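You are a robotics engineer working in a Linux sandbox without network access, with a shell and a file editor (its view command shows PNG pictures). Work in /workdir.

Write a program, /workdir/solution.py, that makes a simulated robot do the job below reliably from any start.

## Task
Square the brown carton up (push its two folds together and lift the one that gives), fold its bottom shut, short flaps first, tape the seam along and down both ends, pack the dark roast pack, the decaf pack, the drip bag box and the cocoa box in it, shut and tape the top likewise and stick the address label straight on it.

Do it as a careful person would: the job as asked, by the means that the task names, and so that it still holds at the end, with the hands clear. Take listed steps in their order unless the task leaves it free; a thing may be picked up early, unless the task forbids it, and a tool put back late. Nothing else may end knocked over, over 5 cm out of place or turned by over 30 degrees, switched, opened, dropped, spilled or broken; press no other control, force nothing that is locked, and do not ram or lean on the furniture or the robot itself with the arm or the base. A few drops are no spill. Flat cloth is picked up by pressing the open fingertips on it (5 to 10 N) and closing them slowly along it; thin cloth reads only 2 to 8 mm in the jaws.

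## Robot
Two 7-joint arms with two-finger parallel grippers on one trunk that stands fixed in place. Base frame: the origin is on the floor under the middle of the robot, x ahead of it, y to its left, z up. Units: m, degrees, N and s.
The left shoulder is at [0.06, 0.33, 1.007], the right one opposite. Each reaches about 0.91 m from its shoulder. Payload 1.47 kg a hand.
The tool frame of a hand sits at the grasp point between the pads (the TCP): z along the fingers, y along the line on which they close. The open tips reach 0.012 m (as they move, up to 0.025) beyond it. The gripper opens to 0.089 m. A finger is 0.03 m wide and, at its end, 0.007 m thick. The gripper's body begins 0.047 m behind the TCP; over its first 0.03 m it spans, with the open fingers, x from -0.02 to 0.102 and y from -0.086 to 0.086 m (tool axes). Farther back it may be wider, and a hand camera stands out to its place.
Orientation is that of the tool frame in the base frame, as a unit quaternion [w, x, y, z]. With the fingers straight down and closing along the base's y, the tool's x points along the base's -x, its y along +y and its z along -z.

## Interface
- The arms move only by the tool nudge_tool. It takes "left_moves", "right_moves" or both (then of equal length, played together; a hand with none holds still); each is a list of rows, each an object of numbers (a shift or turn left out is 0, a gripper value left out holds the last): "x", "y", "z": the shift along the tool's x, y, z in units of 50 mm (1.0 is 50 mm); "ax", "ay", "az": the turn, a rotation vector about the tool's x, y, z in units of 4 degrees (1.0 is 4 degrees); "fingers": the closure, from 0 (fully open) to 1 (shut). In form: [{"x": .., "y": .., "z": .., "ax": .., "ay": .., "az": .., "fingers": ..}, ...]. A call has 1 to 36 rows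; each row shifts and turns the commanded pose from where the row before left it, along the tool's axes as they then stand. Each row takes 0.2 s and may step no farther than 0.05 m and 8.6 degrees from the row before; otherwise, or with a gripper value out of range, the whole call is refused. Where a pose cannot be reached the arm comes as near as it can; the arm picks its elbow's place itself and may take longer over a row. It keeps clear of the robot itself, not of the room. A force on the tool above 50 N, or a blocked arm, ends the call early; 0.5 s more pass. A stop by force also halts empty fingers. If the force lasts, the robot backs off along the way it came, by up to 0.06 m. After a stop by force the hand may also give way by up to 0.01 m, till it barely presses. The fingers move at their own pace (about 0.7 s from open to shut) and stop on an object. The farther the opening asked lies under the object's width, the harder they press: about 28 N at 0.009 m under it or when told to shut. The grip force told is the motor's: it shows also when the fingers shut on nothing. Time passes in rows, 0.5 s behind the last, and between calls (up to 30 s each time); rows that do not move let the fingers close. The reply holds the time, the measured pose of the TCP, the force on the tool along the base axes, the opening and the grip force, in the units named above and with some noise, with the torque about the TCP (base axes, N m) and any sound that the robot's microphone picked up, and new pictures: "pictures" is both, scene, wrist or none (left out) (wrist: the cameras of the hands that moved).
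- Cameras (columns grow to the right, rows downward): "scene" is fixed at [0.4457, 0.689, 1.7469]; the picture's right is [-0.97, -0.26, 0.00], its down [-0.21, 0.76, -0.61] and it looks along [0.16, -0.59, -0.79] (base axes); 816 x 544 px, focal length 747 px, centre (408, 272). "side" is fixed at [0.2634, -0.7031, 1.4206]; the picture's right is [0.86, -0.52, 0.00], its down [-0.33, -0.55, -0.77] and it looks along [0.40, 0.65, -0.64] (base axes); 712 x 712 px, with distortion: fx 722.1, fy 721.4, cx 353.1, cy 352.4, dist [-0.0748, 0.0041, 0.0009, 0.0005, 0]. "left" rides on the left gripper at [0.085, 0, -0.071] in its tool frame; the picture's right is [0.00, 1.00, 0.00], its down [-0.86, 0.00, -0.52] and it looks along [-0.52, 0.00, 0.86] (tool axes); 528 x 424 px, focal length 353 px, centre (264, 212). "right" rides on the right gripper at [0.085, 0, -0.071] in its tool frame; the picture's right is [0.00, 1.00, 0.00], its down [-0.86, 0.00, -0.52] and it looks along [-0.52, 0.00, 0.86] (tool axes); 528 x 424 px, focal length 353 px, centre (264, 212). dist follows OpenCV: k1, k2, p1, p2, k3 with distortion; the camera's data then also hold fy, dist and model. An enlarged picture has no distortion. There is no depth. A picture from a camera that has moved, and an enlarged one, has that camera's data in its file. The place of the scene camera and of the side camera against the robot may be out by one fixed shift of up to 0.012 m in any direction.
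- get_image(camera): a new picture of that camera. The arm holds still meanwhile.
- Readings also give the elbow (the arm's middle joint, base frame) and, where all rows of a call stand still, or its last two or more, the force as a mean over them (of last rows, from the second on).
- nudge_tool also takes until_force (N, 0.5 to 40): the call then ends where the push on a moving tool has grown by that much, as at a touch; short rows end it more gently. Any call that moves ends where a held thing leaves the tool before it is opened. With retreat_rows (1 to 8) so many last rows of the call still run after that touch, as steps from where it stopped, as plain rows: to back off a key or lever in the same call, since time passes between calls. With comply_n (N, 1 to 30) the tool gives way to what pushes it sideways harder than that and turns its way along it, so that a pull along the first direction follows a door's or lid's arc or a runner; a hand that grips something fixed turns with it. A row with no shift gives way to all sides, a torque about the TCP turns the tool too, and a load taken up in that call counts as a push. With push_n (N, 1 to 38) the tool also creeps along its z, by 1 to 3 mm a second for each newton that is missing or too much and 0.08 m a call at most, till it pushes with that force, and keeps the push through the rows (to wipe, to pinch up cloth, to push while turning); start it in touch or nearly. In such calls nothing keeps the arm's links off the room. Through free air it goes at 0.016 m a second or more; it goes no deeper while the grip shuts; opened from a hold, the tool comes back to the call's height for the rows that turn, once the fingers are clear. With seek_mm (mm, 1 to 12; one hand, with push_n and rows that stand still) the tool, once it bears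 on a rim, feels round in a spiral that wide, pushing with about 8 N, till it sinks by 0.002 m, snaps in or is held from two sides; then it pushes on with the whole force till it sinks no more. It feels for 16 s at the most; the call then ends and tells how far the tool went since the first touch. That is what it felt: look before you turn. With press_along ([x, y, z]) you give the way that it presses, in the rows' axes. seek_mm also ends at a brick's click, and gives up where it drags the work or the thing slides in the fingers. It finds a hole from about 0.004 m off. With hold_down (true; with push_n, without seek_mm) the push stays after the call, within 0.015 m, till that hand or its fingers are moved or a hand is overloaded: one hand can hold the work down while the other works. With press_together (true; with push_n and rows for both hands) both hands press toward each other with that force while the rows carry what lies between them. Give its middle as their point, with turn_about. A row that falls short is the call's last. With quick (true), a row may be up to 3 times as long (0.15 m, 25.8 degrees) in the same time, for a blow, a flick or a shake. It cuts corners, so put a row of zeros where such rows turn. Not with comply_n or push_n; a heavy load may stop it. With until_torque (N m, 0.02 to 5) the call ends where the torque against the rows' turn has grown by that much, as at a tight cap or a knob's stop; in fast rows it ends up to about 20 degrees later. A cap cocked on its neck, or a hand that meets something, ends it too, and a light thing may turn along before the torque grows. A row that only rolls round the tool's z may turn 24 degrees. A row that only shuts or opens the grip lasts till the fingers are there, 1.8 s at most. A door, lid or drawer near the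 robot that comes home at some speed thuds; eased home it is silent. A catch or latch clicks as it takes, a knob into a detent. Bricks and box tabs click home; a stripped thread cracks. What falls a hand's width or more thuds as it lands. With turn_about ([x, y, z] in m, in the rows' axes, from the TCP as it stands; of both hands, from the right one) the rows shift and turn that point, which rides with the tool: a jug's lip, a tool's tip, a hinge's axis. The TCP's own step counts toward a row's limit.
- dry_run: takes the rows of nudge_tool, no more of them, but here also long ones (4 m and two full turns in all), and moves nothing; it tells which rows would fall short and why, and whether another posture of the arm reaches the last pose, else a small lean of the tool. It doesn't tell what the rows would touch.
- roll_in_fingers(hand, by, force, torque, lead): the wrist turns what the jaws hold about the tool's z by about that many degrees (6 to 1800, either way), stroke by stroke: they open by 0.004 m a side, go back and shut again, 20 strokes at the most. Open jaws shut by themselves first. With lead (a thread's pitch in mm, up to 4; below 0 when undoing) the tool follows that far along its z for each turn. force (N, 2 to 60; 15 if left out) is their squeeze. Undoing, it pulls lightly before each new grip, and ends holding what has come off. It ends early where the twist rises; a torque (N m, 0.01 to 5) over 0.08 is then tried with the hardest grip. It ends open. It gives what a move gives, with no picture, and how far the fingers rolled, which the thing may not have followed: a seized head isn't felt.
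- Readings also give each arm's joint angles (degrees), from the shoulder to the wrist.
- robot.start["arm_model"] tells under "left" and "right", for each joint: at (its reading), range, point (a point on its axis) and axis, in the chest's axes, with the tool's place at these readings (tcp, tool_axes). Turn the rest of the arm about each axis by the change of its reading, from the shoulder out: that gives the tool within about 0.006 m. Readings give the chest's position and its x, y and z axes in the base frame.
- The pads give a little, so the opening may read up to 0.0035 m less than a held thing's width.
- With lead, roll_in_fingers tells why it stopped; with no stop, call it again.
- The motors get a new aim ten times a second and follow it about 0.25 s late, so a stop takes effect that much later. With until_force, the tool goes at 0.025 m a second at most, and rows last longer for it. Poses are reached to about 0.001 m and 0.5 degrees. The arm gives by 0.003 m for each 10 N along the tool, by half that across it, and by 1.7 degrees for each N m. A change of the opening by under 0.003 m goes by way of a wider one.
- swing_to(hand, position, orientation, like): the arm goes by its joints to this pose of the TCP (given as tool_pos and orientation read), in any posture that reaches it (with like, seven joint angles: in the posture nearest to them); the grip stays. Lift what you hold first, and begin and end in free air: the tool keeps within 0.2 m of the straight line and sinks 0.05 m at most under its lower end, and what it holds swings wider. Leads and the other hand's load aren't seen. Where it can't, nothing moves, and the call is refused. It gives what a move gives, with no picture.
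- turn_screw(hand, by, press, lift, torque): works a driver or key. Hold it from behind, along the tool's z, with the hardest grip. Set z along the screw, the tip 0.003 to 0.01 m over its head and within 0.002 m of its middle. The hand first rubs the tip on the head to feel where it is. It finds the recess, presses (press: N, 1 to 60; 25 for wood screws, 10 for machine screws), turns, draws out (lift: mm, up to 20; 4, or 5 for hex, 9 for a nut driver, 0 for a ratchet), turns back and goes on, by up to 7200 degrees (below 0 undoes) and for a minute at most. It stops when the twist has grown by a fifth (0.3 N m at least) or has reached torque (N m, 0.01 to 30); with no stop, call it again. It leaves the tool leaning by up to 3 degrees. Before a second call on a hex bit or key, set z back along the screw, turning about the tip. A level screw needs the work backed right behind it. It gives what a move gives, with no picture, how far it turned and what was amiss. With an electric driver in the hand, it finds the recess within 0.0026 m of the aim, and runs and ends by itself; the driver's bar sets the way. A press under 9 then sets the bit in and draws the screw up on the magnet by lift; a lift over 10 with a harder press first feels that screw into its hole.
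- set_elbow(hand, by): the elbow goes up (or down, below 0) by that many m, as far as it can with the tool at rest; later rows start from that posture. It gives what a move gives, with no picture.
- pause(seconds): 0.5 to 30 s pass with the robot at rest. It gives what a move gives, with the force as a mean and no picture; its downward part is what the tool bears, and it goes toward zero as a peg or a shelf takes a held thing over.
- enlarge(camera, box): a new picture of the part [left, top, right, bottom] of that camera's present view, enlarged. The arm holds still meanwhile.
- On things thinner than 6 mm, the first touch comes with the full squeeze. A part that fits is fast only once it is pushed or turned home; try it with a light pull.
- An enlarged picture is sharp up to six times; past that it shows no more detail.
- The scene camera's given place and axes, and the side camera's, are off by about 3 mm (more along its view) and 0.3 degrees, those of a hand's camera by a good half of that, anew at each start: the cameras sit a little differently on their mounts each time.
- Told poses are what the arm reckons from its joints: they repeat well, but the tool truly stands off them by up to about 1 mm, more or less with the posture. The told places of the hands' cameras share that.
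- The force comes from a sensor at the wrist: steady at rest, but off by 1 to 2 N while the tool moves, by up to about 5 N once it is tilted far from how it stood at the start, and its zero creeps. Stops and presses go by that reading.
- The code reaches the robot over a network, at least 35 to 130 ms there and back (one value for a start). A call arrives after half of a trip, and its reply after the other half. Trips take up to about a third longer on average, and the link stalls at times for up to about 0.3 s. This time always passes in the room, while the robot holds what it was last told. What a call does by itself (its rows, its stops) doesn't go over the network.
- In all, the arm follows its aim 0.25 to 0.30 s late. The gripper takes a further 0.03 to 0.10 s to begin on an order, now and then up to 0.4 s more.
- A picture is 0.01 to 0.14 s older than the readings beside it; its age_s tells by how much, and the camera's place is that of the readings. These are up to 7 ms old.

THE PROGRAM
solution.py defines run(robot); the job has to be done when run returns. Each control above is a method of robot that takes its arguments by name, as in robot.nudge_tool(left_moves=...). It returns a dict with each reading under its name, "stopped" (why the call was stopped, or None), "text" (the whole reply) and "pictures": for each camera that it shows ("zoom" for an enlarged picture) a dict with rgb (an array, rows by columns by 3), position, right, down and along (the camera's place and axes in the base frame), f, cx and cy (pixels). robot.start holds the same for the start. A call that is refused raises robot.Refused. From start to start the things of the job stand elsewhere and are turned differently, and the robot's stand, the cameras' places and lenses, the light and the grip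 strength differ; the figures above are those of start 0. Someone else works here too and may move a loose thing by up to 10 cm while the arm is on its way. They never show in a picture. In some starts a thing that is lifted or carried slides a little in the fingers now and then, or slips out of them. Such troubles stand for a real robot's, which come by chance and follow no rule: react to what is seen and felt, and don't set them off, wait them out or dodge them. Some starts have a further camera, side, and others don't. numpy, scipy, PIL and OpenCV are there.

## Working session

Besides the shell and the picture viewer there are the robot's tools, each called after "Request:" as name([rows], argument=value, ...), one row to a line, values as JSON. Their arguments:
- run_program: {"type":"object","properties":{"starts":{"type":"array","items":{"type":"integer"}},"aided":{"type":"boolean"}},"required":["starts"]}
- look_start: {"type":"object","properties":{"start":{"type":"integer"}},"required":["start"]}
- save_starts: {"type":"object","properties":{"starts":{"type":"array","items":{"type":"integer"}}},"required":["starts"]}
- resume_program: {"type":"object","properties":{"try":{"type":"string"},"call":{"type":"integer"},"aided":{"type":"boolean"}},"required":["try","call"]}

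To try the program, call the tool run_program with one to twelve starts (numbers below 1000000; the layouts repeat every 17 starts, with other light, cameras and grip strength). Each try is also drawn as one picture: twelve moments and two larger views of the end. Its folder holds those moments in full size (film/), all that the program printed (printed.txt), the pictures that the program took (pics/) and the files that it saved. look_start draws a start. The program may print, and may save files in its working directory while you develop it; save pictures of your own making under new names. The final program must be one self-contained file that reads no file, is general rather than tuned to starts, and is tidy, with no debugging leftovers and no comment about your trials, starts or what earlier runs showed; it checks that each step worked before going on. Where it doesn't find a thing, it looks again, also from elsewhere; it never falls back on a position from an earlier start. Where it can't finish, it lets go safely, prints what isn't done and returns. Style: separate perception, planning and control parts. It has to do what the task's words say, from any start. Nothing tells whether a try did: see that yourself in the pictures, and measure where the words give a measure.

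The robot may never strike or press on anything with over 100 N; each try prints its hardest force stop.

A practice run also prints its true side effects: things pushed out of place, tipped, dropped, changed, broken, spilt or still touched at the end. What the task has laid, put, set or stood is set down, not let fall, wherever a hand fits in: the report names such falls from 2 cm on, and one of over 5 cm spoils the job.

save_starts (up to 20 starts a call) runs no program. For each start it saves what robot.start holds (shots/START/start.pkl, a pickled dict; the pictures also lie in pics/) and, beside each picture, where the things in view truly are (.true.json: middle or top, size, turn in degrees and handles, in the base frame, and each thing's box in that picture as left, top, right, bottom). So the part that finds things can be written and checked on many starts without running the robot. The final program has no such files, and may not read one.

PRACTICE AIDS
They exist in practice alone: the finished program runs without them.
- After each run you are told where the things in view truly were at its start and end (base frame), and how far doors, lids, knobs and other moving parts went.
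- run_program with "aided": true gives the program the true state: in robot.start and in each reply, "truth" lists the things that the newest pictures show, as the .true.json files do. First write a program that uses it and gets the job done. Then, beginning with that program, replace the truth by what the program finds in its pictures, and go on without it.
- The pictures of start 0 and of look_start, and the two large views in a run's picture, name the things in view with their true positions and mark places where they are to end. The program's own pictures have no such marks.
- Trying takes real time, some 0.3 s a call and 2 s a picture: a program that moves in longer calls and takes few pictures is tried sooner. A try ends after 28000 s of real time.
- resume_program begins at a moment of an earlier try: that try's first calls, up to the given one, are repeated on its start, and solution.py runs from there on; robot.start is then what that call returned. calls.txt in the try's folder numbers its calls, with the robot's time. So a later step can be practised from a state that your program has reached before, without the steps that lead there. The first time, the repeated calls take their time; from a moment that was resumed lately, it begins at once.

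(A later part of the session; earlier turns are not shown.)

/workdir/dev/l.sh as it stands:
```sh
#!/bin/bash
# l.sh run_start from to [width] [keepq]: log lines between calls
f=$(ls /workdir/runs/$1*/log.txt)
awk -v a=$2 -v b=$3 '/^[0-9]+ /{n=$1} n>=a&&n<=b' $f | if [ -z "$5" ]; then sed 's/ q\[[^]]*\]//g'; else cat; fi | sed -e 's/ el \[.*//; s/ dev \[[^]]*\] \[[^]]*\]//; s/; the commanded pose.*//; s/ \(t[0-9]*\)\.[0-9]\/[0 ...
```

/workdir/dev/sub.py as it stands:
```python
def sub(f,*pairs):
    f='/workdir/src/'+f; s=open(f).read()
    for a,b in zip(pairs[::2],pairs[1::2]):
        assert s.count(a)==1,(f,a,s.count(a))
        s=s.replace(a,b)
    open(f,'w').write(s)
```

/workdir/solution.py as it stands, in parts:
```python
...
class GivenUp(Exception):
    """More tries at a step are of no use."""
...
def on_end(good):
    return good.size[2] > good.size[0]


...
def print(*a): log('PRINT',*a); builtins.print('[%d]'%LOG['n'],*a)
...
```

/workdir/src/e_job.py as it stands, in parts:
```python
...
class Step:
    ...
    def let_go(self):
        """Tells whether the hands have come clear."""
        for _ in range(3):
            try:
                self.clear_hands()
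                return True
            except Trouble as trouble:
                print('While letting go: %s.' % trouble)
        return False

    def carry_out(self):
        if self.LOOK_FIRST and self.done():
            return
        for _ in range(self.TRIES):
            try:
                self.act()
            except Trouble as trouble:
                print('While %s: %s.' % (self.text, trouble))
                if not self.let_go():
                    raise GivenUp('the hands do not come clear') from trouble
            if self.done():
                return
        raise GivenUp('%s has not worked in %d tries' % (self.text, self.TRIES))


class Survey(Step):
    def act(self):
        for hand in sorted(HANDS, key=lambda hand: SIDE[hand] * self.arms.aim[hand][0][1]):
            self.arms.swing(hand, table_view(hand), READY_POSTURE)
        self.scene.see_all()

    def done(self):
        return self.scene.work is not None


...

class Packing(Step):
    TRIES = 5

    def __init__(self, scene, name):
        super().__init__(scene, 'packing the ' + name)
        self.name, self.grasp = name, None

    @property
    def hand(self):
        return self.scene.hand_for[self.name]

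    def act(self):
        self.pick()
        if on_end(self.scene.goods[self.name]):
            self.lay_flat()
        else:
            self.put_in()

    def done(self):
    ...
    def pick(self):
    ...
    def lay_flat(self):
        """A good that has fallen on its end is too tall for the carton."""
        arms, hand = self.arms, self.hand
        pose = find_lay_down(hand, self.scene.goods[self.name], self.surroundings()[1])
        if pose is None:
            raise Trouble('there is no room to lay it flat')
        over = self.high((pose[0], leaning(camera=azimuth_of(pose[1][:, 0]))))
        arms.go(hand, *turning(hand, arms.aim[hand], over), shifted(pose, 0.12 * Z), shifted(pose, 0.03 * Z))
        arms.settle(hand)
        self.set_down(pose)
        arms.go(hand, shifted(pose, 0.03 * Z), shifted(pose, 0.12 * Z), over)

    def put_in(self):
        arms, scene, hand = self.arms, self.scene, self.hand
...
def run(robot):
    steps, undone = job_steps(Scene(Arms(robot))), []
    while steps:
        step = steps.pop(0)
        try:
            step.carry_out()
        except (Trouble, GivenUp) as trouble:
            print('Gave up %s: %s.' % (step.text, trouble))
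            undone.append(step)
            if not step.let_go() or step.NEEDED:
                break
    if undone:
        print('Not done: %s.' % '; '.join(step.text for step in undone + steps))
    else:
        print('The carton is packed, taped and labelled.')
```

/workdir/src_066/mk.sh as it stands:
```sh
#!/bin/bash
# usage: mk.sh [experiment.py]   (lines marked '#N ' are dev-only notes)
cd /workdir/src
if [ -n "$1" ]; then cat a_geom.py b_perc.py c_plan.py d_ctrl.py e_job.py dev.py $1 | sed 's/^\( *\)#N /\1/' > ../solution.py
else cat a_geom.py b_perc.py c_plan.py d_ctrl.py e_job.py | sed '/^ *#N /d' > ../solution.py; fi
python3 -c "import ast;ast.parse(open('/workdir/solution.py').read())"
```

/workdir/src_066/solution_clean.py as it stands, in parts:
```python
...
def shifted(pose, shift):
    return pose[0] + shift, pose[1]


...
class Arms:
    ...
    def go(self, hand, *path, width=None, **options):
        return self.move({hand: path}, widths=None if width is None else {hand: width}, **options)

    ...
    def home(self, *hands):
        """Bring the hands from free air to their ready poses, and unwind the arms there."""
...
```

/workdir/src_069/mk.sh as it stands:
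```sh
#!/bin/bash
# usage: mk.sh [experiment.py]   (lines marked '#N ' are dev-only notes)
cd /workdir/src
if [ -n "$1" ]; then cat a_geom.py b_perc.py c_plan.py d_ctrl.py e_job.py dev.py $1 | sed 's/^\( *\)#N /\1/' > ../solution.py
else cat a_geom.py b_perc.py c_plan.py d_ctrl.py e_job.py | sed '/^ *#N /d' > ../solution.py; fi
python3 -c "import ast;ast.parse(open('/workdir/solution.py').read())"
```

Request:
run_program(starts=[34,35,38,40,42], aided=true)

```text
start 34: the program ran to its end; ended at 549 s after 338 calls; force stops 0; side effects: parcel roast on the floor; picture: runs/072_start34/film.png
truly, at the start (base frame, m): brown carton middle [0.651, -0.057, 0.742], turned -100.0 degrees; dark roast pack middle [0.549, 0.25, 0.762], turned -173.0 degrees; brown carton inside top [0.602, -0.049, 0.838], turned -100.0 degrees; decaf pack middle [0.603, -0.402, 0.762], turned -12.0 degrees; drip bag box middle [0.665, 0.134, 0.76], turned -173.0 degrees; cocoa box middle [0.793, -0.38, 0.761], turned -6.0 degrees; address label middle [0.654, 0.247, 0.815], turned -86.0 degrees; brown carton back bottom flap middle [0.517, -0.227, 0.752], turned to 0.0 degrees (shut 90.0, open 0.0); brown carton right bottom flap middle [0.519, -0.243, 0.745], turned to -0.0 degrees (shut 90.0, open 0.0); brown carton front bottom flap middle [0.549, -0.04, 0.742], turned to 0.0 degrees (shut 90.0, open 0.0); brown carton left bottom flap middle [0.555, -0.026, 0.749], turned to 0.0 degrees (shut 90.0, open 0.0); label feeder middle [0.682, 0.249, 0.777], turned -86.0 degrees; brown carton back wall middle [0.62, -0.245, 0.752], turned to 178.0 degrees (shut 90.0, open 0.0); brown carton right wall middle [0.617, -0.26, 0.745], turned to 2.0 degrees (shut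 90.0, open 0.0); brown carton left wall middle [0.653, -0.042, 0.749], turned to 2.0 degrees (shut 90.0, open 0.0); brown carton back top flap middle [0.722, -0.262, 0.752], turned to 0.0 degrees (shut 90.0, open 0.0)
truly, at the end (base frame, m): brown carton middle [0.672, 0.013, 0.797], turned -42.0 degrees; dark roast pack middle [0.296, 0.703, 0.022], turned -136.0 degrees; brown carton inside top [0.607, -0.06, 0.748], turned -42.0 degrees; decaf pack middle [0.569, -0.435, 0.762], turned -11.0 degrees; drip bag box middle [0.69, 0.142, 0.76], turned -173.0 degrees; cocoa box middle [0.793, -0.38, 0.761], turned -6.0 degrees; address label middle [0.654, 0.247, 0.815], turned -86.0 degrees; brown carton back top flap middle [0.544, -0.134, 0.901], turned to -1.1 degrees (shut 90.0, open 0.0); brown carton back wall middle [0.545, -0.133, 0.797], turned to 90.7 degrees (shut 90.0, open 0.0); brown carton right top flap middle [0.692, -0.135, 0.897], turned to 0.0 degrees (shut 90.0, open 0.0); brown carton left top flap middle [0.525, 0.014, 0.897], turned to 0.0 degrees (shut 90.0, open 0.0); label feeder middle [0.682, 0.249, 0.777], turned -86.0 degrees; brown carton front top flap middle [0.671, 0.012, 0.901], turned to 1.4 degrees (shut 90.0, open 0.0); brown carton right wall middle [0.692, -0.135, 0.797], turned to 89.3 degrees (shut 90.0, open 0.0); brown carton left wall middle [0.525, 0.014, 0.797], turned to 89.3 degrees (shut 90.0, open 0.0); brown carton back bottom flap middle [0.577, -0.097, 0.742], turned to 90.0 degrees (shut 90.0, open 0.0)
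truly, parts that move: brown carton back bottom flap turns from 90 (shut) to 0 (open) degrees: 0 at the start, 0 to 90.3 on the way, 90 at the end; brown carton right bottom flap turns from 90 (shut) to 0 (open) degrees: -0 at the start, -0 to 96.8 on the way, 89.8 at the end; brown carton front bottom flap turns from 90 (shut) to 0 (open) degrees: 0 at the start, 0 to 90.2 on the way, 90.1 at the end; brown carton left bottom flap turns from 90 (shut) to 0 (open) degrees: 0 at the start, -0.2 to 96.7 on the way, 89.8 at the end; brown carton back wall turns from 90 (shut) to 0 (open) degrees: 178 at the start, 45 to 178 on the way, 90.7 at the end; brown carton right wall turns from 90 (shut) to 0 (open) degrees: 2 at the start, 2 to 135 on the way, 89.3 at the end; brown carton left wall turns from 90 (shut) to 0 (open) degrees: 2 at the start, 2 to 135 on the way, 89.3 at the end; brown carton back top flap turns from 90 (shut) to 0 (open) degrees: 0 at the start, -1.1 to 2.8 on the way, -1.1 at the end
[223] STOOD dark roast pack [296 703 22] yaw -136 tilt 180
[234] While packing the dark roast pack: the dark roast pack cannot be found.
[245]    not done: packing the dark roast pack
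[256] While packing the dark roast pack: the dark roast pack cannot be found.
[267]    not done: packing the dark roast pack
[278] While packing the dark roast pack: the dark roast pack cannot be found.
[290]    not done: packing the dark roast pack
[301] While packing the dark roast pack: the dark roast pack cannot be found.
[312]    not done: packing the dark roast pack
[323] While packing the dark roast pack: the dark roast pack cannot be found.
[334]    not done: packing the dark roast pack
[334] Gave up packing the dark roast pack: packing the dark roast pack has not worked in 5 tries.
[338] Not done: packing the dark roast pack; packing the decaf pack; packing the drip bag box; packing the cocoa box.
[338] t549 wall 926

start 35: the program ran to its end; ended at 904 s after 498 calls; force stops 0; side effects: none; picture: runs/072_start35/film.png
truly, at the start (base frame, m): brown carton middle [0.68, 0.035, 0.742], turned -90.0 degrees; dark roast pack middle [0.588, 0.385, 0.762], turned -69.0 degrees; brown carton inside top [0.63, 0.035, 0.838], turned -90.0 degrees; decaf pack middle [0.585, -0.332, 0.762], turned -2.0 degrees; drip bag box middle [0.543, 0.261, 0.76], turned -33.0 degrees; cocoa box middle [0.693, -0.322, 0.761], turned -1.0 degrees; address label middle [0.678, 0.335, 0.815], turned -90.0 degrees; brown carton back bottom flap middle [0.576, -0.155, 0.752], turned to 0.0 degrees (shut 90.0, open 0.0); brown carton right bottom flap middle [0.58, -0.17, 0.745], turned to -0.0 degrees (shut 90.0, open 0.0); brown carton left bottom flap middle [0.58, 0.05, 0.749], turned to 0.0 degrees (shut 90.0, open 0.0); brown carton front bottom flap middle [0.576, 0.035, 0.742], turned to 0.0 degrees (shut 90.0, open 0.0); brown carton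 back wall middle [0.68, -0.155, 0.752], turned to 178.0 degrees (shut 90.0, open 0.0); brown carton right wall middle [0.68, -0.17, 0.745], turned to 2.0 degrees (shut 90.0, open 0.0); brown carton left wall middle [0.68, 0.05, 0.749], turned to 2.0 degrees (shut 90.0, open 0.0); label feeder middle [0.706, 0.335, 0.777], turned -90.0 degrees; brown carton back top flap middle [0.784, -0.155, 0.752], turned to 0.0 degrees (shut 90.0, open 0.0)
truly, at the end (base frame, m): brown carton middle [0.679, 0.033, 0.797], turned -42.0 degrees; dark roast pack middle [0.576, -0.003, 0.769], turned -41.0 degrees; brown carton inside top [0.614, -0.039, 0.748], turned -42.0 degrees; decaf pack middle [0.662, -0.078, 0.769], turned 139.0 degrees; drip bag box middle [0.582, -0.008, 0.811], turned 138.0 degrees; cocoa box middle [0.657, -0.073, 0.812], turned -41.0 degrees; address label middle [0.678, 0.335, 0.815], turned -90.0 degrees; brown carton back top flap middle [0.553, -0.115, 0.901], turned to -0.4 degrees (shut 90.0, open 0.0); brown carton left top flap middle [0.533, 0.034, 0.897], turned to 0.0 degrees (shut 90.0, open 0.0); brown carton back wall middle [0.553, -0.115, 0.797], turned to 91.9 degrees (shut 90.0, open 0.0); brown carton right top flap middle [0.699, -0.116, 0.897], turned to 0.0 degrees (shut 90.0, open 0.0); brown carton front top flap middle [0.678, 0.032, 0.901], turned to 1.3 degrees (shut 90.0, open 0.0); brown carton left wall middle [0.533, 0.034, 0.797], turned to 88.1 degrees (shut 90.0, open 0.0); label feeder middle [0.706, 0.335, 0.777], turned -90.0 degrees; brown carton right wall middle [0.699, -0.116, 0.797], turned to 88.1 degrees (shut 90.0, open 0.0); brown carton back bottom flap middle [0.586, -0.079, 0.742], turned to 90.0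 degrees (shut 90.0, open 0.0)
truly, parts that move: brown carton back bottom flap turns from 90 (shut) to 0 (open) degrees: 0 at the start, 0 to 90.3 on the way, 90 at the end; brown carton right bottom flap turns from 90 (shut) to 0 (open) degrees: -0 at the start, -0 to 97.2 on the way, 89.8 at the end; brown carton left bottom flap turns from 90 (shut) to 0 (open) degrees: 0 at the start, -0.2 to 97.3 on the way, 89.8 at the end; brown carton front bottom flap turns from 90 (shut) to 0 (open) degrees: 0 at the start, 0 to 90.2 on the way, 90 at the end; brown carton back wall turns from 90 (shut) to 0 (open) degrees: 178 at the start, 45.5 to 178 on the way, 91.9 at the end; brown carton right wall turns from 90 (shut) to 0 (open) degrees: 2 at the start, 2 to 134.5 on the way, 88.1 at the end; brown carton left wall turns from 90 (shut) to 0 (open) degrees: 2 at the start, 2 to 134.5 on the way, 88.1 at the end; brown carton back top flap turns from 90 (shut) to 0 (open) degrees: 0 at the start, -0.5 to 3.2 on the way, -0.4 at the end
[212] STOOD dark roast pack [563 442 790] yaw -130 tilt 90
[229]    acted dark roast pack [569 442 762] yaw 12 tilt 180
[236]    not done: packing the dark roast pack
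[255]    acted dark roast pack [572 -1 769] yaw -40 tilt 180
[279] STOOD decaf pack [529 -279 790] yaw -80 tilt 90
[295]    acted decaf pack [542 -272 762] yaw -104 tilt 180
[302]    not done: packing the decaf pack
[321]    acted decaf pack [662 -78 769] yaw 139 tilt 180
[343] While packing the drip bag box: a pose is out of reach.
[355]    not done: packing the drip bag box
[372]    acted drip bag box [586 199 760] yaw 166 tilt 180
[379]    not done: packing the drip bag box
[414]    acted drip bag box [582 -8 811] yaw 138 tilt 180
[447] STOOD cocoa box [543 -320 777] yaw 1 tilt 90
[464]    acted cocoa box [552 -320 774] yaw -179 tilt 156
[471]    not done: packing the cocoa box
[490]    acted cocoa box [657 -73 812] yaw -41 tilt 180
[498] The carton is packed, taped and labelled.
[498] t904 wall 1316

start 38: the program ran to its end; ended at 584 s after 306 calls; force stops 0; side effects: none; picture: runs/072_start38/film.png
truly, at the start (base frame, m): brown carton middle [0.694, 0.093, 0.742], turned -105.0 degrees; dark roast pack middle [0.621, 0.399, 0.762], turned -149.0 degrees; brown carton inside top [0.646, 0.106, 0.838], turned -105.0 degrees; decaf pack middle [0.562, -0.261, 0.762], turned 10.0 degrees; drip bag box middle [0.694, 0.271, 0.76], turned -3.0 degrees; cocoa box middle [0.763, -0.271, 0.761], turned -11.0 degrees; address label middle [0.758, 0.414, 0.815], turned -120.0 degrees; brown carton back bottom flap middle [0.546, -0.064, 0.752], turned to 0.0 degrees (shut 90.0, open 0.0); brown carton back wall middle [0.646, -0.091, 0.752], turned to 178.0 degrees (shut 90.0, open 0.0); brown carton front bottom flap middle [0.594, 0.119, 0.742], turned to 0.0 degrees (shut 90.0, open 0.0); brown carton left bottom flap middle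 [0.601, 0.133, 0.749], turned to 0.0 degrees (shut 90.0, open 0.0); brown carton back top flap middle [0.746, -0.117, 0.752], turned to 0.0 degrees (shut 90.0, open 0.0); brown carton left wall middle [0.698, 0.108, 0.749], turned to 2.0 degrees (shut 90.0, open 0.0)
truly, at the end (base frame, m): brown carton middle [0.672, 0.037, 0.797], turned -42.0 degrees; dark roast pack middle [0.567, 0.002, 0.769], turned -42.0 degrees; brown carton inside top [0.607, -0.035, 0.748], turned -42.0 degrees; decaf pack middle [0.542, -0.43, 0.762], turned 99.0 degrees; drip bag box middle [0.67, 0.296, 0.76], turned -5.0 degrees; cocoa box middle [0.763, -0.271, 0.761], turned -11.0 degrees; address label middle [0.758, 0.414, 0.815], turned -120.0 degrees; brown carton back top flap middle [0.544, -0.109, 0.901], turned to -0.4 degrees (shut 90.0, open 0.0); brown carton left top flap middle [0.525, 0.039, 0.897], turned to 0.0 degrees (shut 90.0, open 0.0); brown carton back wall middle [0.544, -0.109, 0.797], turned to 91.1 degrees (shut 90.0, open 0.0); brown carton right top flap middle [0.691, -0.111, 0.897], turned to 0.1 degrees (shut 90.0, open 0.0); brown carton front top flap middle [0.671, 0.036, 0.901], turned to 1.2 degrees (shut 90.0, open 0.0); brown carton left wall middle [0.525, 0.039, 0.797], turned to 88.9 degrees (shut 90.0, open 0.0); brown carton right wall middle [0.691, -0.111, 0.797], turned to 88.9 degrees (shut 90.0, open 0.0); brown carton back bottom flap middle [0.576, -0.073, 0.742], turned to 90.0 degrees (shut 90.0, open 0.0); brown carton right bottom flap middle [0.654, -0.08, 0.745], turned to 89.8 degrees (shut 90.0, open 0.0)
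truly, parts that move: brown carton back bottom flap turns from 90 (shut) to 0 (open) degrees: 0 at the start, 0 to 90.3 on the way, 90 at the end; brown carton back wall turns from 90 (shut) to 0 (open) degrees: 178 at the start, 45 to 178 on the way, 91.1 at the end; brown carton front bottom flap turns from 90 (shut) to 0 (open) degrees: 0 at the start, 0 to 90.3 on the way, 90.1 at the end; brown carton left bottom flap turns from 90 (shut) to 0 (open) degrees: 0 at the start, -0.3 to 98 on the way, 89.8 at the end; brown carton back top flap turns from 90 (shut) to 0 (open) degrees: 0 at the start, -0.4 to 4 on the way, -0.4 at the end; brown carton left wall turns from 90 (shut) to 0 (open) degrees: 2 at the start, 2 to 135 on the way, 88.9 at the end; brown carton right bottom flap turns from 90 (shut) to 0 (open) degrees: -0 at the start, -0 to 97.1 on the way, 89.8 at the end; brown carton right wall turns from 90 (shut) to 0 (open) degrees: 2 at the start, 2 to 97.1 on the way, 88.9 at the end
[215] STOOD dark roast pack [561 340 790] yaw 2 tilt 90
[233]    acted dark roast pack [572 340 762] yaw 1 tilt 180
[240]    not done: packing the dark roast pack
[259]    acted dark roast pack [567 2 769] yaw -42 tilt 180
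[283] STOOD decaf pack [541 -421 790] yaw -11 tilt 90
[300]    acted decaf pack [542 -430 762] yaw 99 tilt 180
[301] Gave up packing the decaf pack: a pose is out of reach.
[306] Not done: packing the decaf pack; packing the drip bag box; packing the cocoa box.
[306] t584 wall 945

start 40: the program ran to its end; ended at 958 s after 537 calls; force stops 0; side effects: none; picture: runs/072_start40/film.png
truly, at the start (base frame, m): dark roast pack middle [0.547, 0.092, 0.762], turned 17.0 degrees; brown carton inside top [0.63, -0.065, 0.838], turned -90.0 degrees; decaf pack middle [0.585, -0.432, 0.762], turned -2.0 degrees; drip bag box middle [0.715, 0.112, 0.76], turned -3.0 degrees; cocoa box middle [0.71, -0.432, 0.761], turned 2.0 degrees; address label middle [0.678, 0.235, 0.815], turned -90.0 degrees; brown carton back bottom flap middle [0.576, -0.255, 0.752], turned to 0.0 degrees (shut 90.0, open 0.0); brown carton right bottom flap middle [0.58, -0.27, 0.745], turned to -0.0 degrees (shut 90.0, open 0.0); brown carton front bottom flap middle [0.576, -0.065, 0.742], turned to 0.0 degrees (shut 90.0, open 0.0); brown carton left bottom flap middle [0.58, -0.05, 0.749], turned to 0.0 degrees (shut 90.0, open 0.0); brown carton back wall middle [0.68, -0.255, 0.752], turned to 178.0 degrees (shut 90.0, open 0.0); brown carton right wall middle [0.68, -0.27, 0.745], turned to 2.0 degrees (shut 90.0, open 0.0); brown carton left wall middle [0.68, -0.05, 0.749], turned to 2.0 degrees (shut 90.0, open 0.0)
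truly, at the end (base frame, m): brown carton middle [0.677, -0.002, 0.797], turned -42.0 degrees; dark roast pack middle [0.573, -0.033, 0.769], turned 138.0 degrees; brown carton inside top [0.612, -0.074, 0.748], turned -42.0 degrees; decaf pack middle [0.662, -0.111, 0.769], turned -41.0 degrees; drip bag box middle [0.58, -0.039, 0.811], turned 139.0 degrees; cocoa box middle [0.654, -0.104, 0.812], turned -41.0 degrees; address label middle [0.678, 0.235, 0.815], turned -90.0 degrees; brown carton back top flap middle [0.55, -0.149, 0.901], turned to -1.0 degrees (shut 90.0, open 0.0); brown carton back wall middle [0.55, -0.149, 0.797], turned to 91.1 degrees (shut 90.0, open 0.0); brown carton right top flap middle [0.697, -0.15, 0.897], turned to 0.1 degrees (shut 90.0, open 0.0); brown carton left top flap middle [0.53, -0.001, 0.897], turned to 0.0 degrees (shut 90.0, open 0.0); brown carton right wall middle [0.697, -0.15, 0.797], turned to 88.9 degrees (shut 90.0, open 0.0); label feeder middle [0.706, 0.235, 0.777], turned -90.0 degrees; brown carton back bottom flap middle [0.582, -0.113, 0.742], turned to 90.0 degrees (shut 90.0, open 0.0); brown carton front top flap middle [0.676, -0.003, 0.901], turned to 1.4 degrees (shut 90.0, open 0.0); brown carton left wall middle [0.53, -0.001, 0.797], turned to 88.9 degrees (shut 90.0, open 0.0)
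truly, parts that move: brown carton back bottom flap turns from 90 (shut) to 0 (open) degrees: 0 at the start, 0 to 90.3 on the way, 90 at the end; brown carton right bottom flap turns from 90 (shut) to 0 (open) degrees: -0 at the start, -0 to 96.9 on the way, 89.8 at the end; brown carton front bottom flap turns from 90 (shut) to 0 (open) degrees: 0 at the start, 0 to 90.2 on the way, 90 at the end; brown carton left bottom flap turns from 90 (shut) to 0 (open) degrees: 0 at the start, 0 to 98 on the way, 89.8 at the end; brown carton back wall turns from 90 (shut) to 0 (open) degrees: 178 at the start, 45.9 to 178 on the way, 91.1 at the end; brown carton right wall turns from 90 (shut) to 0 (open) degrees: 2 at the start, 2 to 134.1 on the way, 88.9 at the end; brown carton left wall turns from 90 (shut) to 0 (open) degrees: 2 at the start, 2 to 134.1 on the way, 88.9 at the end; brown carton left top flap turns from 90 (shut) to 0 (open) degrees: 0 at the start, 0 to 0 on the way, 0 at the end
[224] STOOD dark roast pack [649 422 790] yaw 95 tilt 90
[248]    acted dark roast pack [671 422 762] yaw -172 tilt 180
[255]    not done: packing the dark roast pack
[274]    acted dark roast pack [571 -31 769] yaw 138 tilt 180
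[298] STOOD decaf pack [547 -218 790] yaw 49 tilt 90
[327]    acted decaf pack [569 -279 762] yaw -175 tilt 180
[336]    not done: packing the decaf pack
[355]    acted decaf pack [662 -111 769] yaw -41 tilt 180
[387] STOOD drip bag box [613 357 782] yaw 68 tilt 90
[407]    acted drip bag box [624 358 760] yaw 148 tilt 180
[414]    not done: packing the drip bag box
[433]    acted drip bag box [580 -39 811] yaw 139 tilt 180
[467] STOOD cocoa box [544 -341 777] yaw 179 tilt 90
[476] While packing the cocoa box: the fingers have missed it.
[487]    not done: packing the cocoa box
[504]    acted cocoa box [552 -340 774] yaw 179 tilt 156
[511]    not done: packing the cocoa box
[530]    acted cocoa box [654 -104 812] yaw -41 tilt 180
[537] The carton is packed, taped and labelled.
[537] t958 wall 1347

start 42: the program ran to its end; ended at 950 s after 517 calls; force stops 0; side effects: none; picture: runs/072_start42/film.png
truly, at the start (base frame, m): brown carton middle [0.658, 0.144, 0.742], turned -84.0 degrees; dark roast pack middle [0.593, 0.355, 0.762], turned -29.0 degrees; brown carton inside top [0.609, 0.139, 0.838], turned -84.0 degrees; decaf pack middle [0.58, -0.204, 0.762], turned 21.0 degrees; drip bag box middle [0.71, 0.32, 0.76], turned 3.0 degrees; cocoa box middle [0.715, -0.256, 0.761], turned 83.0 degrees; address label middle [0.728, 0.471, 0.815], turned -120.0 degrees
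truly, at the end (base frame, m): brown carton middle [0.673, 0.037, 0.797], turned -42.0 degrees; dark roast pack middle [0.568, 0.002, 0.769], turned 139.0 degrees; brown carton inside top [0.609, -0.035, 0.748], turned -42.0 degrees; decaf pack middle [0.656, -0.075, 0.769], turned -41.0 degrees; drip bag box middle [0.575, -0.003, 0.811], turned 139.0 degrees; cocoa box middle [0.647, -0.066, 0.812], turned -41.0 degrees; address label middle [0.728, 0.471, 0.815], turned -120.0 degrees; brown carton back top flap middle [0.548, -0.111, 0.901], turned to -0.6 degrees (shut 90.0, open 0.0); brown carton left top flap middle [0.528, 0.038, 0.897], turned to 0.0 degrees (shut 90.0, open 0.0); brown carton back wall middle [0.548, -0.111, 0.797], turned to 91.8 degrees (shut 90.0, open 0.0); brown carton right top flap middle [0.694, -0.112, 0.897], turned to 0.1 degrees (shut 90.0, open 0.0); brown carton front top flap middle [0.673, 0.036, 0.901], turned to 1.4 degrees (shut 90.0, open 0.0); brown carton left wall middle [0.528, 0.038, 0.797], turned to 88.2 degrees (shut 90.0, open 0.0); brown carton right wall middle [0.694, -0.112, 0.797], turned to 88.2 degrees (shut 90.0, open 0.0); brown carton back bottom flap middle [0.58, -0.075, 0.742], turned to 90.0 degrees (shut 90.0, open 0.0)
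truly, parts that move: brown carton back bottom flap turns from 90 (shut) to 0 (open) degrees: 0 at the start, -1.5 to 90.3 on the way, 90 at the end; brown carton right bottom flap turns from 90 (shut) to 0 (open) degrees: -0 at the start, -0 to 96.9 on the way, 89.8 at the end; brown carton back wall turns from 90 (shut) to 0 (open) degrees: 178 at the start, 45 to 178 on the way, 91.8 at the end; brown carton back top flap turns from 90 (shut) to 0 (open) degrees: 0 at the start, -0.6 to 3.9 on the way, -0.6 at the end; brown carton right wall turns from 90 (shut) to 0 (open) degrees: 2 at the start, 2 to 97.2 on the way, 88.2 at the end; brown carton front bottom flap turns from 90 (shut) to 0 (open) degrees: 0 at the start, 0 to 90.2 on the way, 90 at the end; brown carton left bottom flap turns from 90 (shut) to 0 (open) degrees: 0 at the start, -0.1 to 96.3 on the way, 89.8 at the end; brown carton left wall turns from 90 (shut) to 0 (open) degrees: 2 at the start, 2 to 135 on the way, 88.2 at the end
[214] STOOD dark roast pack [561 360 790] yaw 6 tilt 90
[224] While packing the dark roast pack: it has slipped out of the fingers.
[235]    not done: packing the dark roast pack
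[252]    acted dark roast pack [569 360 762] yaw -177 tilt 180
[259]    not done: packing the dark roast pack
[275]    acted dark roast pack [567 2 769] yaw 138 tilt 180
[299] STOOD decaf pack [561 -218 790] yaw -175 tilt 90
[332]    acted decaf pack [571 -238 762] yaw -170 tilt 180
[340]    not done: packing the decaf pack
[368]    acted decaf pack [656 -75 769] yaw -41 tilt 180
[392] STOOD drip bag box [525 301 782] yaw -93 tilt 90
[409]    acted drip bag box [543 290 760] yaw 106 tilt 180
[416]    not done: packing the drip bag box
[435]    acted drip bag box [575 -3 811] yaw 139 tilt 180
[460] STOOD cocoa box [527 -280 777] yaw 4 tilt 90
[484]    acted cocoa box [545 -280 761] yaw -174 tilt 180
[491]    not done: packing the cocoa box
[509]    acted cocoa box [647 -66 812] yaw -41 tilt 180
[517] The carton is packed, taped and labelled.
[517] t950 wall 1395
```

```bash
cd /workdir && dev/l.sh 072_start38 292 302 200 q | grep -v '^[0-9]* *$\|^ *C\['; echo; dev/l.sh 072_start35 338 344 200 q | grep -v '^[0-9]* *$\|^ *C\['; echo; dev/l.sh 072_start40 456 477 160 | grep -v '^[0-9]* *$\|^ *C\['
```

```text
292 r[543 -420 852] F[-0.2 -0.5 -1.6] w55 q[-5 13 -5 122 2 46 1] 
 MOVED decaf pack [542 -419 790] -> [542 -420 810] yaw -19 tilt 90 since 291
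293 r[543 -419 1071] F[-0.7 -0.3 -2.4] w55 q[-5 2 -6 97 0 81 2] 
 MOVED decaf pack [542 -420 810] -> [542 -419 1029] yaw -8 tilt 90 since 292
294 r[537 -397 829] F[0.1 -0.6 -1.4] w55 q[12 27 5 122 -72 74 148] 
 MOVED decaf pack [542 -419 1029] -> [543 -434 810] yaw 99 tilt 155 since 293
296 r[536 -395 804] F[-0.2 -0.7 -1.4] w55 q[12 31 5 121 -73 74 150] 
 MOVED decaf pack [543 -434 810] -> [542 -432 785] yaw 99 tilt 155 since 295
297 r[536 -396 801] F[-0.2 -0.2 -1.2] w55 q[12 31 5 121 -73 74 151] 
 MOVED decaf pack [542 -432 785] -> [542 -432 782] yaw 99 tilt 155 since 296
298 r[536 -395 799] F[-1.0 0.3 3.3] w55 q[13 32 5 120 -73 74 152] 
299 r[536 -395 799] F[-0.2 -0.6 0.0] w67 q[13 32 5 120 -73 74 152] 
 MOVED decaf pack [542 -433 781] -> [542 -430 762] yaw 99 tilt 180 since 298
300 r[536 -395 1070] F[-0.3 -0.3 -0.2] w67 q[-2 0 -5 100 -0 80 73] 
PRINT acted decaf pack [542 -430 762] yaw 99 tilt 180
301 r[598 -128 1070] F[-0.3 -0.4 -0.2] w67 q[66 67 -112 72 75 115 175] !! row 14 (row 14: joint 7 at its end (1 is at the shoulder); short by 0.004 m and 1.0 degrees)
PRINT Gave up packing the decaf pack: a pose is out of reach.
302 pic scene packing the decaf pack

338 l[551 255 792] F[-0.2 -0.2 -0.9] w54 q[26 21 -17 122 10 38 -32] 
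 MOVED drip bag box [543 260 760] -> [543 261 779] yaw -33 tilt 0 since 337
339 l[552 255 1011] F[0.2 -0.2 -1.2] w54 q[26 4 -18 105 2 71 -26] 
 MOVED drip bag box [543 261 779] -> [543 261 998] yaw -33 tilt 0 since 338
340 l[572 200 816] F[0.2 -0.3 -0.5] w54 q[-15 65 29 136 -12 -95 -29] 
 MOVED drip bag box [543 261 998] -> [583 198 804] yaw -12 tilt 84 since 339
341 l[572 200 796] F[0.2 0.0 0.4] w54 q[-18 70 30 133 -15 -95 -33] 
 MOVED drip bag box [583 198 804] -> [583 197 784] yaw -13 tilt 84 since 340
342 l[572 200 795] F[0.1 -0.1 0.2] w71 q[-18 70 30 133 -15 -95 -33] 
 MOVED drip bag box [583 197 784] -> [578 198 782] yaw -104 tilt 90 since 341
343 l[571 201 1009] F[-0.6 0.0 0.3] w71 q[-3 54 58 43 136 -95 -162] !! row 15 (row 15: joint 6 at its end (1 is at the shoulder); short by 0.003 m and 3.0 degrees)
PRINT While packing the drip bag box: a pose is out of reach.
344 pic scene packing the drip bag box

456 r[735 -414 808] F[-0.4 0.7 0.0] w66 
457 r[736 -413 773] F[0.2 0.5 0.9] w66 
458 r[736 -414 774] F[-0.5 0.3 3.0] w50 
459 r[736 -413 794] F[0.2 0.4 -0.2] w50 
 MOVED cocoa box [729 -414 761] -> [728 -414 781] yaw 2 tilt 0 since 458
460 r[736 -413 1012] F[0.0 0.5 -0.2] w50 
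 MOVED cocoa box [728 -414 781] -> [729 -414 999] yaw 2 tilt 6 since 459
461 r[535 -340 804] F[0.0 0.3 -0.4] w50 
 MOVED cocoa box [729 -414 999] -> [547 -341 795] yaw -1 tilt 84 since 460
462 r[535 -341 788] F[0.4 0.4 0.7] w50 !! stopped in row 1 (right hand): the force on the tool changed by as much as was asked
 MOVED cocoa box [547 -341 795] -> [548 -341 779] yaw -1 tilt 84 since 461
463 r[535 -341 788] F[-0.1 0.4 0.4] w66 
 MOVED cocoa box [548 -341 779] -> [544 -341 777] yaw 179 tilt 90 since 462
464 r[536 -340 1012] F[0.2 0.4 0.4] w66 
465 r[451 -300 1080] F[0.2 0.4 0.3] w66 
466 r[450 -300 1079] F[0.2 0.2 0.5] w66 
467 pic scene packing the cocoa box
PRINT STOOD cocoa box [544 -341 777] yaw 179 tilt 90
 > good cocoa box
468 r[650 -404 1042] F[0.1 0.6 0.5] w89 
469 pic right good cocoa box
 < [543 -338 778] 269.7 skew 0.0 z [0.00 0.00 1.00] sup 0.87
470 r[542 -338 882] F[0.4 0.5 0.7] w66 
472 pic right packing the cocoa box
473 r[544 -337 809] F[-0.1 0.7 0.4] w66 
474 r[543 -337 775] F[0.1 0.5 0.6] w66 
475 r[543 -337 775] F[-0.1 0.6 0.6] w42 
476 r[543 -337 775] F[0.1 0.7 0.5] w66 
PRINT While packing the cocoa box: the fingers have missed it.
477 pic scene packing the cocoa box
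```

```bash
cd /workdir && cat > /tmp/p5.py <<'EOF'
from sub import sub
s=open('/workdir/src/e_job.py').read()
a=s.index('    def carry_out(self):'); b=s.index('class Survey(Step):')
new='''    def attempt(self, action):
        """Gives what the action gives; where it runs into trouble, lets go and gives None."""
        try:
            return action()
        except Trouble as trouble:
            print('While %s: %s.' % (self.text, trouble))
            if not self.let_go():
                raise GivenUp('the hands do not come clear') from trouble
            return None

    def check(self):
        for _ in range(2):
            verdict = self.attempt(self.done)
            if verdict is not None:
                return verdict
        raise GivenUp('the check on %s cannot be made' % self.text)

    def carry_out(self):
        if self.LOOK_FIRST and self.check():
            return
        for _ in range(self.TRIES):
            self.attempt(self.act)
            if self.check():
                return
        raise GivenUp('%s has not worked in %d tries' % (self.text, self.TRIES))


'''
open('/workdir/src/e_job.py','w').write(s[:a]+new+s[b:])
sub('e_job.py','''        self.pick()
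        if on_end(self.scene.goods[self.name]):
            self.lay_flat()
        else:
            self.put_in()
''','''        for _ in range(3):
            self.pick()
            if not on_end(self.scene.goods[self.name]):
                self.put_in()
                return
            self.lay_flat()
''','''        arms.go(hand, shifted(pose, 0.03 * Z), shifted(pose, 0.12 * Z), over)
''','''        arms.go(hand, shifted(pose, 0.03 * Z), shifted(pose, 0.12 * Z), over)
        arms.home(hand)
''','''class Packing(Step):
    TRIES = 5
''','''class Packing(Step):
    TRIES = 4
''','''        except (Trouble, GivenUp) as trouble:
            print('Gave up %s: %s.' % (step.text, trouble))''','''        except GivenUp as reason:
            print('Given up: %s.' % reason)''')
EOF
PYTHONPATH=dev python3 /tmp/p5.py && src/mk.sh && python3 dev/lint.py 2>&1 | grep -v 'unused local\|foreign'; grep -n '#N\|log(' solution.py | head; awk 'length>120{print FNR": "length}' solution.py; rm -rf src_073; cp -r src src_073; cp solution.py src_073/solution_clean.py
```

```text
UNDEFINED self in top
UNDEFINED depth in top
unused globals ['middle', 'radius', 'run']
unused attrs []
long lines [1883, 2082] lines 2148
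520:        logs = np.log(view.sample(view.rgb, view.project(np.linspace(start, end, 24) + offset * across)) + 0.02)
419: 121
429: 122
533: 122
898: 124
1030: 122
1402: 124
1652: 125
1911: 123
2080: 125
```

Request:
run_program(starts=[120,121,122,123,124,125,126,127,128,129,130,131])

```text
start 120: the program ran to its end; ended at 858 s after 449 calls; force stops 0; side effects: none; picture: runs/073_start120/film.png
truly, at the start (base frame, m): brown carton middle [0.68, 0.035, 0.742], turned -90.0 degrees; dark roast pack middle [0.588, 0.385, 0.762], turned -69.0 degrees; brown carton inside top [0.63, 0.035, 0.838], turned -90.0 degrees; decaf pack middle [0.585, -0.332, 0.762], turned -2.0 degrees; drip bag box middle [0.543, 0.261, 0.76], turned -33.0 degrees; cocoa box middle [0.693, -0.322, 0.761], turned -1.0 degrees; address label middle [0.678, 0.335, 0.815], turned -90.0 degrees; brown carton back bottom flap middle [0.576, -0.155, 0.752], turned to 0.0 degrees (shut 90.0, open 0.0); brown carton right bottom flap middle [0.58, -0.17, 0.745], turned to -0.0 degrees (shut 90.0, open 0.0); brown carton left bottom flap middle [0.58, 0.05, 0.749], turned to 0.0 degrees (shut 90.0, open 0.0); brown carton front bottom flap middle [0.576, 0.035, 0.742], turned to 0.0 degrees (shut 90.0, open 0.0); brown carton back wall middle [0.68, -0.155, 0.752], turned to 178.0 degrees (shut 90.0, open 0.0); brown carton right wall middle [0.68, -0.17, 0.745], turned to 2.0 degrees (shut 90.0, open 0.0); brown carton left wall middle [0.68, 0.05, 0.749], turned to 2.0 degrees (shut 90.0, open 0.0); label feeder middle [0.706, 0.335, 0.777], turned -90.0 degrees; brown carton back top flap middle [0.784, -0.155, 0.752], turned to 0.0 degrees (shut 90.0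, open 0.0)
truly, at the end (base frame, m): brown carton middle [0.679, 0.034, 0.797], turned -42.0 degrees; dark roast pack middle [0.574, 0.0, 0.769], turned 138.0 degrees; brown carton inside top [0.614, -0.037, 0.748], turned -42.0 degrees; decaf pack middle [0.66, -0.078, 0.769], turned 139.0 degrees; drip bag box middle [0.58, -0.005, 0.811], turned -42.0 degrees; cocoa box middle [0.652, -0.072, 0.812], turned 138.0 degrees; address label middle [0.643, -0.004, 0.855], turned -131.0 degrees; brown carton back top flap middle [0.585, -0.077, 0.853], turned to 90.0 degrees (shut 90.0, open 0.0); brown carton back wall middle [0.553, -0.112, 0.797], turned to 91.5 degrees (shut 90.0, open 0.0); brown carton right top flap middle [0.662, -0.083, 0.849], turned to 89.8 degrees (shut 90.0, open 0.0); brown carton left top flap middle [0.57, 0.005, 0.849], turned to 89.8 degrees (shut 90.0, open 0.0); brown carton left wall middle [0.533, 0.036, 0.797], turned to 88.5 degrees (shut 90.0, open 0.0); label feeder middle [0.706, 0.335, 0.777], turned -90.0 degrees; brown carton right wall middle [0.699, -0.114, 0.797], turned to 88.5 degrees (shut 90.0, open 0.0); brown carton front top flap middle [0.647, -0.001, 0.853], turned to 90.0 degrees (shut 90.0, open 0.0); brown carton back bottom flap middle [0.585, -0.077, 0.742], turned to 90.0 degrees (shut 90.0, open 0.0)
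truly, parts that move: brown carton back bottom flap turns from 90 (shut) to 0 (open) degrees: 0 at the start, 0 to 90.3 on the way, 90 at the end; brown carton right bottom flap turns from 90 (shut) to 0 (open) degrees: -0 at the start, -0 to 96.4 on the way, 89.8 at the end; brown carton left bottom flap turns from 90 (shut) to 0 (open) degrees: 0 at the start, -0.2 to 96.7 on the way, 89.8 at the end; brown carton front bottom flap turns from 90 (shut) to 0 (open) degrees: 0 at the start, 0 to 90.2 on the way, 90 at the end; brown carton back wall turns from 90 (shut) to 0 (open) degrees: 178 at the start, 45 to 178 on the way, 91.5 at the end; brown carton right wall turns from 90 (shut) to 0 (open) degrees: 2 at the start, 2 to 135 on the way, 88.5 at the end; brown carton left wall turns from 90 (shut) to 0 (open) degrees: 2 at the start, 2 to 135 on the way, 88.5 at the end; brown carton back top flap turns from 90 (shut) to 0 (open) degrees: 0 at the start, -0.7 to 90.3 on the way, 90 at the end
The carton is packed, taped and labelled.

start 121: the program ran to its end; ended at 960 s after 504 calls; force stops 0; side effects: none; picture: runs/073_start121/film.png
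truly, at the start (base frame, m): brown carton middle [0.68, -0.015, 0.742], turned -90.0 degrees; dark roast pack middle [0.54, 0.241, 0.762], turned -98.0 degrees; brown carton inside top [0.63, -0.015, 0.838], turned -90.0 degrees; decaf pack middle [0.585, -0.382, 0.762], turned -2.0 degrees; drip bag box middle [0.715, 0.162, 0.76], turned -3.0 degrees; cocoa box middle [0.741, -0.373, 0.761], turned -12.0 degrees; address label middle [0.678, 0.285, 0.815], turned -90.0 degrees; brown carton back bottom flap middle [0.576, -0.205, 0.752], turned to 0.0 degrees (shut 90.0, open 0.0); brown carton right bottom flap middle [0.58, -0.22, 0.745], turned to -0.0 degrees (shut 90.0, open 0.0); brown carton front bottom flap middle [0.576, -0.015, 0.742], turned to 0.0 degrees (shut 90.0, open 0.0); brown carton left bottom flap middle [0.58, 0.0, 0.749], turned to 0.0 degrees (shut 90.0, open 0.0); brown carton back wall middle [0.68, -0.205, 0.752], turned to 178.0 degrees (shut 90.0, open 0.0); brown carton right wall middle [0.68, -0.22, 0.745], turned to 2.0 degrees (shut 90.0, open 0.0); brown carton left wall middle [0.68, 0.0, 0.749], turned to 2.0 degrees (shut 90.0, open 0.0); label feeder middle [0.706, 0.285, 0.777], turned -90.0 degrees; brown carton back top flap middle [0.784, -0.205, 0.752], turned to 0.0 degrees (shut 90.0, open 0.0)
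truly, at the end (base frame, m): brown carton middle [0.674, 0.044, 0.797], turned -41.0 degrees; dark roast pack middle [0.567, 0.003, 0.769], turned -41.0 degrees; decaf pack middle [0.655, -0.072, 0.769], turned 140.0 degrees; drip bag box middle [0.573, -0.001, 0.811], turned -42.0 degrees; cocoa box middle [0.644, -0.064, 0.812], turned 139.0 degrees; address label middle [0.64, 0.004, 0.855], turned -130.0 degrees; brown carton back top flap middle [0.582, -0.069, 0.853], turned to 90.0 degrees (shut 90.0, open 0.0); brown carton back wall middle [0.551, -0.105, 0.797], turned to 91.3 degrees (shut 90.0, open 0.0); brown carton right top flap middle [0.66, -0.073, 0.849], turned to 89.8 degrees (shut 90.0, open 0.0); brown carton left top flap middle [0.565, 0.012, 0.849], turned to 89.8 degrees (shut 90.0, open 0.0); brown carton left wall middle [0.528, 0.043, 0.797], turned to 88.7 degrees (shut 90.0, open 0.0); label feeder middle [0.706, 0.285, 0.777], turned -90.0 degrees; brown carton front top flap middle [0.643, 0.008, 0.853], turned to 90.1 degrees (shut 90.0, open 0.0); brown carton right wall middle [0.697, -0.103, 0.797], turned to 88.7 degrees (shut 90.0, open 0.0); brown carton back bottom flap middle [0.582, -0.069, 0.742], turned to 90.0 degrees (shut 90.0, open 0.0)
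truly, parts that move: brown carton back bottom flap turns from 90 (shut) to 0 (open) degrees: 0 at the start, -0.1 to 90.3 on the way, 90 at the end; brown carton right bottom flap turns from 90 (shut) to 0 (open) degrees: -0 at the start, -0 to 97.4 on the way, 89.8 at the end; brown carton front bottom flap turns from 90 (shut) to 0 (open) degrees: 0 at the start, -0.1 to 90.2 on the way, 90 at the end; brown carton left bottom flap turns from 90 (shut) to 0 (open) degrees: 0 at the start, -0.2 to 96.6 on the way, 89.8 at the end; brown carton back wall turns from 90 (shut) to 0 (open) degrees: 178 at the start, 46.6 to 178 on the way, 91.3 at the end; brown carton right wall turns from 90 (shut) to 0 (open) degrees: 2 at the start, 2 to 133.4 on the way, 88.7 at the end; brown carton left wall turns from 90 (shut) to 0 (open) degrees: 2 at the start, 2 to 133.4 on the way, 88.7 at the end; brown carton back top flap turns from 90 (shut) to 0 (open) degrees: 0 at the start, -0.7 to 90.3 on the way, 90 at the end
While taping its top: it has slipped out of the fingers.
The carton is packed, taped and labelled.

start 122: the program ran to its end; ended at 878 s after 468 calls; force stops 0; side effects: none; picture: runs/073_start122/film.png
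truly, at the start (base frame, m): brown carton middle [0.648, 0.022, 0.742], turned -88.0 degrees; dark roast pack middle [0.567, 0.272, 0.762], turned -90.0 degrees; brown carton inside top [0.598, 0.02, 0.838], turned -88.0 degrees; decaf pack middle [0.601, -0.317, 0.762], turned -10.0 degrees; drip bag box middle [0.706, 0.206, 0.76], turned -176.0 degrees; cocoa box middle [0.77, -0.325, 0.761], turned -153.0 degrees; address label middle [0.642, 0.326, 0.815], turned -90.0 degrees; brown carton back bottom flap middle [0.551, -0.172, 0.752], turned to 0.0 degrees (shut 90.0, open 0.0); brown carton right bottom flap middle [0.555, -0.187, 0.745], turned to -0.0 degrees (shut 90.0, open 0.0); brown carton left bottom flap middle [0.547, 0.033, 0.749], turned to 0.0 degrees (shut 90.0, open 0.0); brown carton front bottom flap middle [0.544, 0.018, 0.742], turned to 0.0 degrees (shut 90.0, open 0.0); brown carton back wall middle [0.654, -0.168, 0.752], turned to 178.0 degrees (shut 90.0, open 0.0); brown carton right wall middle [0.655, -0.183, 0.745], turned to 2.0 degrees (shut 90.0, open 0.0); brown carton left wall middle [0.647, 0.037, 0.749], turned to 2.0 degrees (shut 90.0, open 0.0); label feeder middle [0.67, 0.325, 0.777], turned -90.0 degrees
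truly, at the end (base frame, m): brown carton middle [0.675, 0.037, 0.797], turned -42.0 degrees; dark roast pack middle [0.568, -0.001, 0.769], turned -42.0 degrees; brown carton inside top [0.61, -0.035, 0.748], turned -42.0 degrees; decaf pack middle [0.655, -0.076, 0.769], turned 138.0 degrees; drip bag box middle [0.574, -0.008, 0.811], turned 138.0 degrees; cocoa box middle [0.643, -0.068, 0.812], turned -42.0 degrees; address label middle [0.64, -0.005, 0.855], turned -132.0 degrees; brown carton back top flap middle [0.582, -0.075, 0.853], turned to 90.0 degrees (shut 90.0, open 0.0); brown carton back wall middle [0.55, -0.111, 0.797], turned to 91.5 degrees (shut 90.0, open 0.0); label feeder middle [0.67, 0.325, 0.777], turned -90.0 degrees; brown carton right top flap middle [0.659, -0.08, 0.849], turned to 89.8 degrees (shut 90.0, open 0.0); brown carton left top flap middle [0.565, 0.006, 0.849], turned to 89.8 degrees (shut 90.0, open 0.0); brown carton left wall middle [0.528, 0.037, 0.797], turned to 88.5 degrees (shut 90.0, open 0.0); brown carton right wall middle [0.696, -0.111, 0.797], turned to 88.5 degrees (shut 90.0, open 0.0); brown carton front top flap middle [0.643, 0.001, 0.853], turned to 90.1 degrees (shut 90.0, open 0.0); brown carton back bottom flap middle [0.582, -0.075, 0.742], turned to 90.0 degrees (shut 90.0, open 0.0)
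truly, parts that move: brown carton back bottom flap turns from 90 (shut) to 0 (open) degrees: 0 at the start, -1.5 to 90.3 on the way, 90 at the end; brown carton right bottom flap turns from 90 (shut) to 0 (open) degrees: -0 at the start, -0 to 96.8 on the way, 89.8 at the end; brown carton left bottom flap turns from 90 (shut) to 0 (open) degrees: 0 at the start, 0 to 97.7 on the way, 89.8 at the end; brown carton front bottom flap turns from 90 (shut) to 0 (open) degrees: 0 at the start, 0 to 90.2 on the way, 90 at the end; brown carton back wall turns from 90 (shut) to 0 (open) degrees: 178 at the start, 45 to 178 on the way, 91.5 at the end; brown carton right wall turns from 90 (shut) to 0 (open) degrees: 2 at the start, 2 to 135 on the way, 88.5 at the end; brown carton left wall turns from 90 (shut) to 0 (open) degrees: 2 at the start, 2 to 135 on the way, 88.5 at the end; brown carton right top flap turns from 90 (shut) to 0 (open) degrees: -0 at the start, -0.3 to 95.6 on the way, 89.8 at the end
The carton is packed, taped and labelled.

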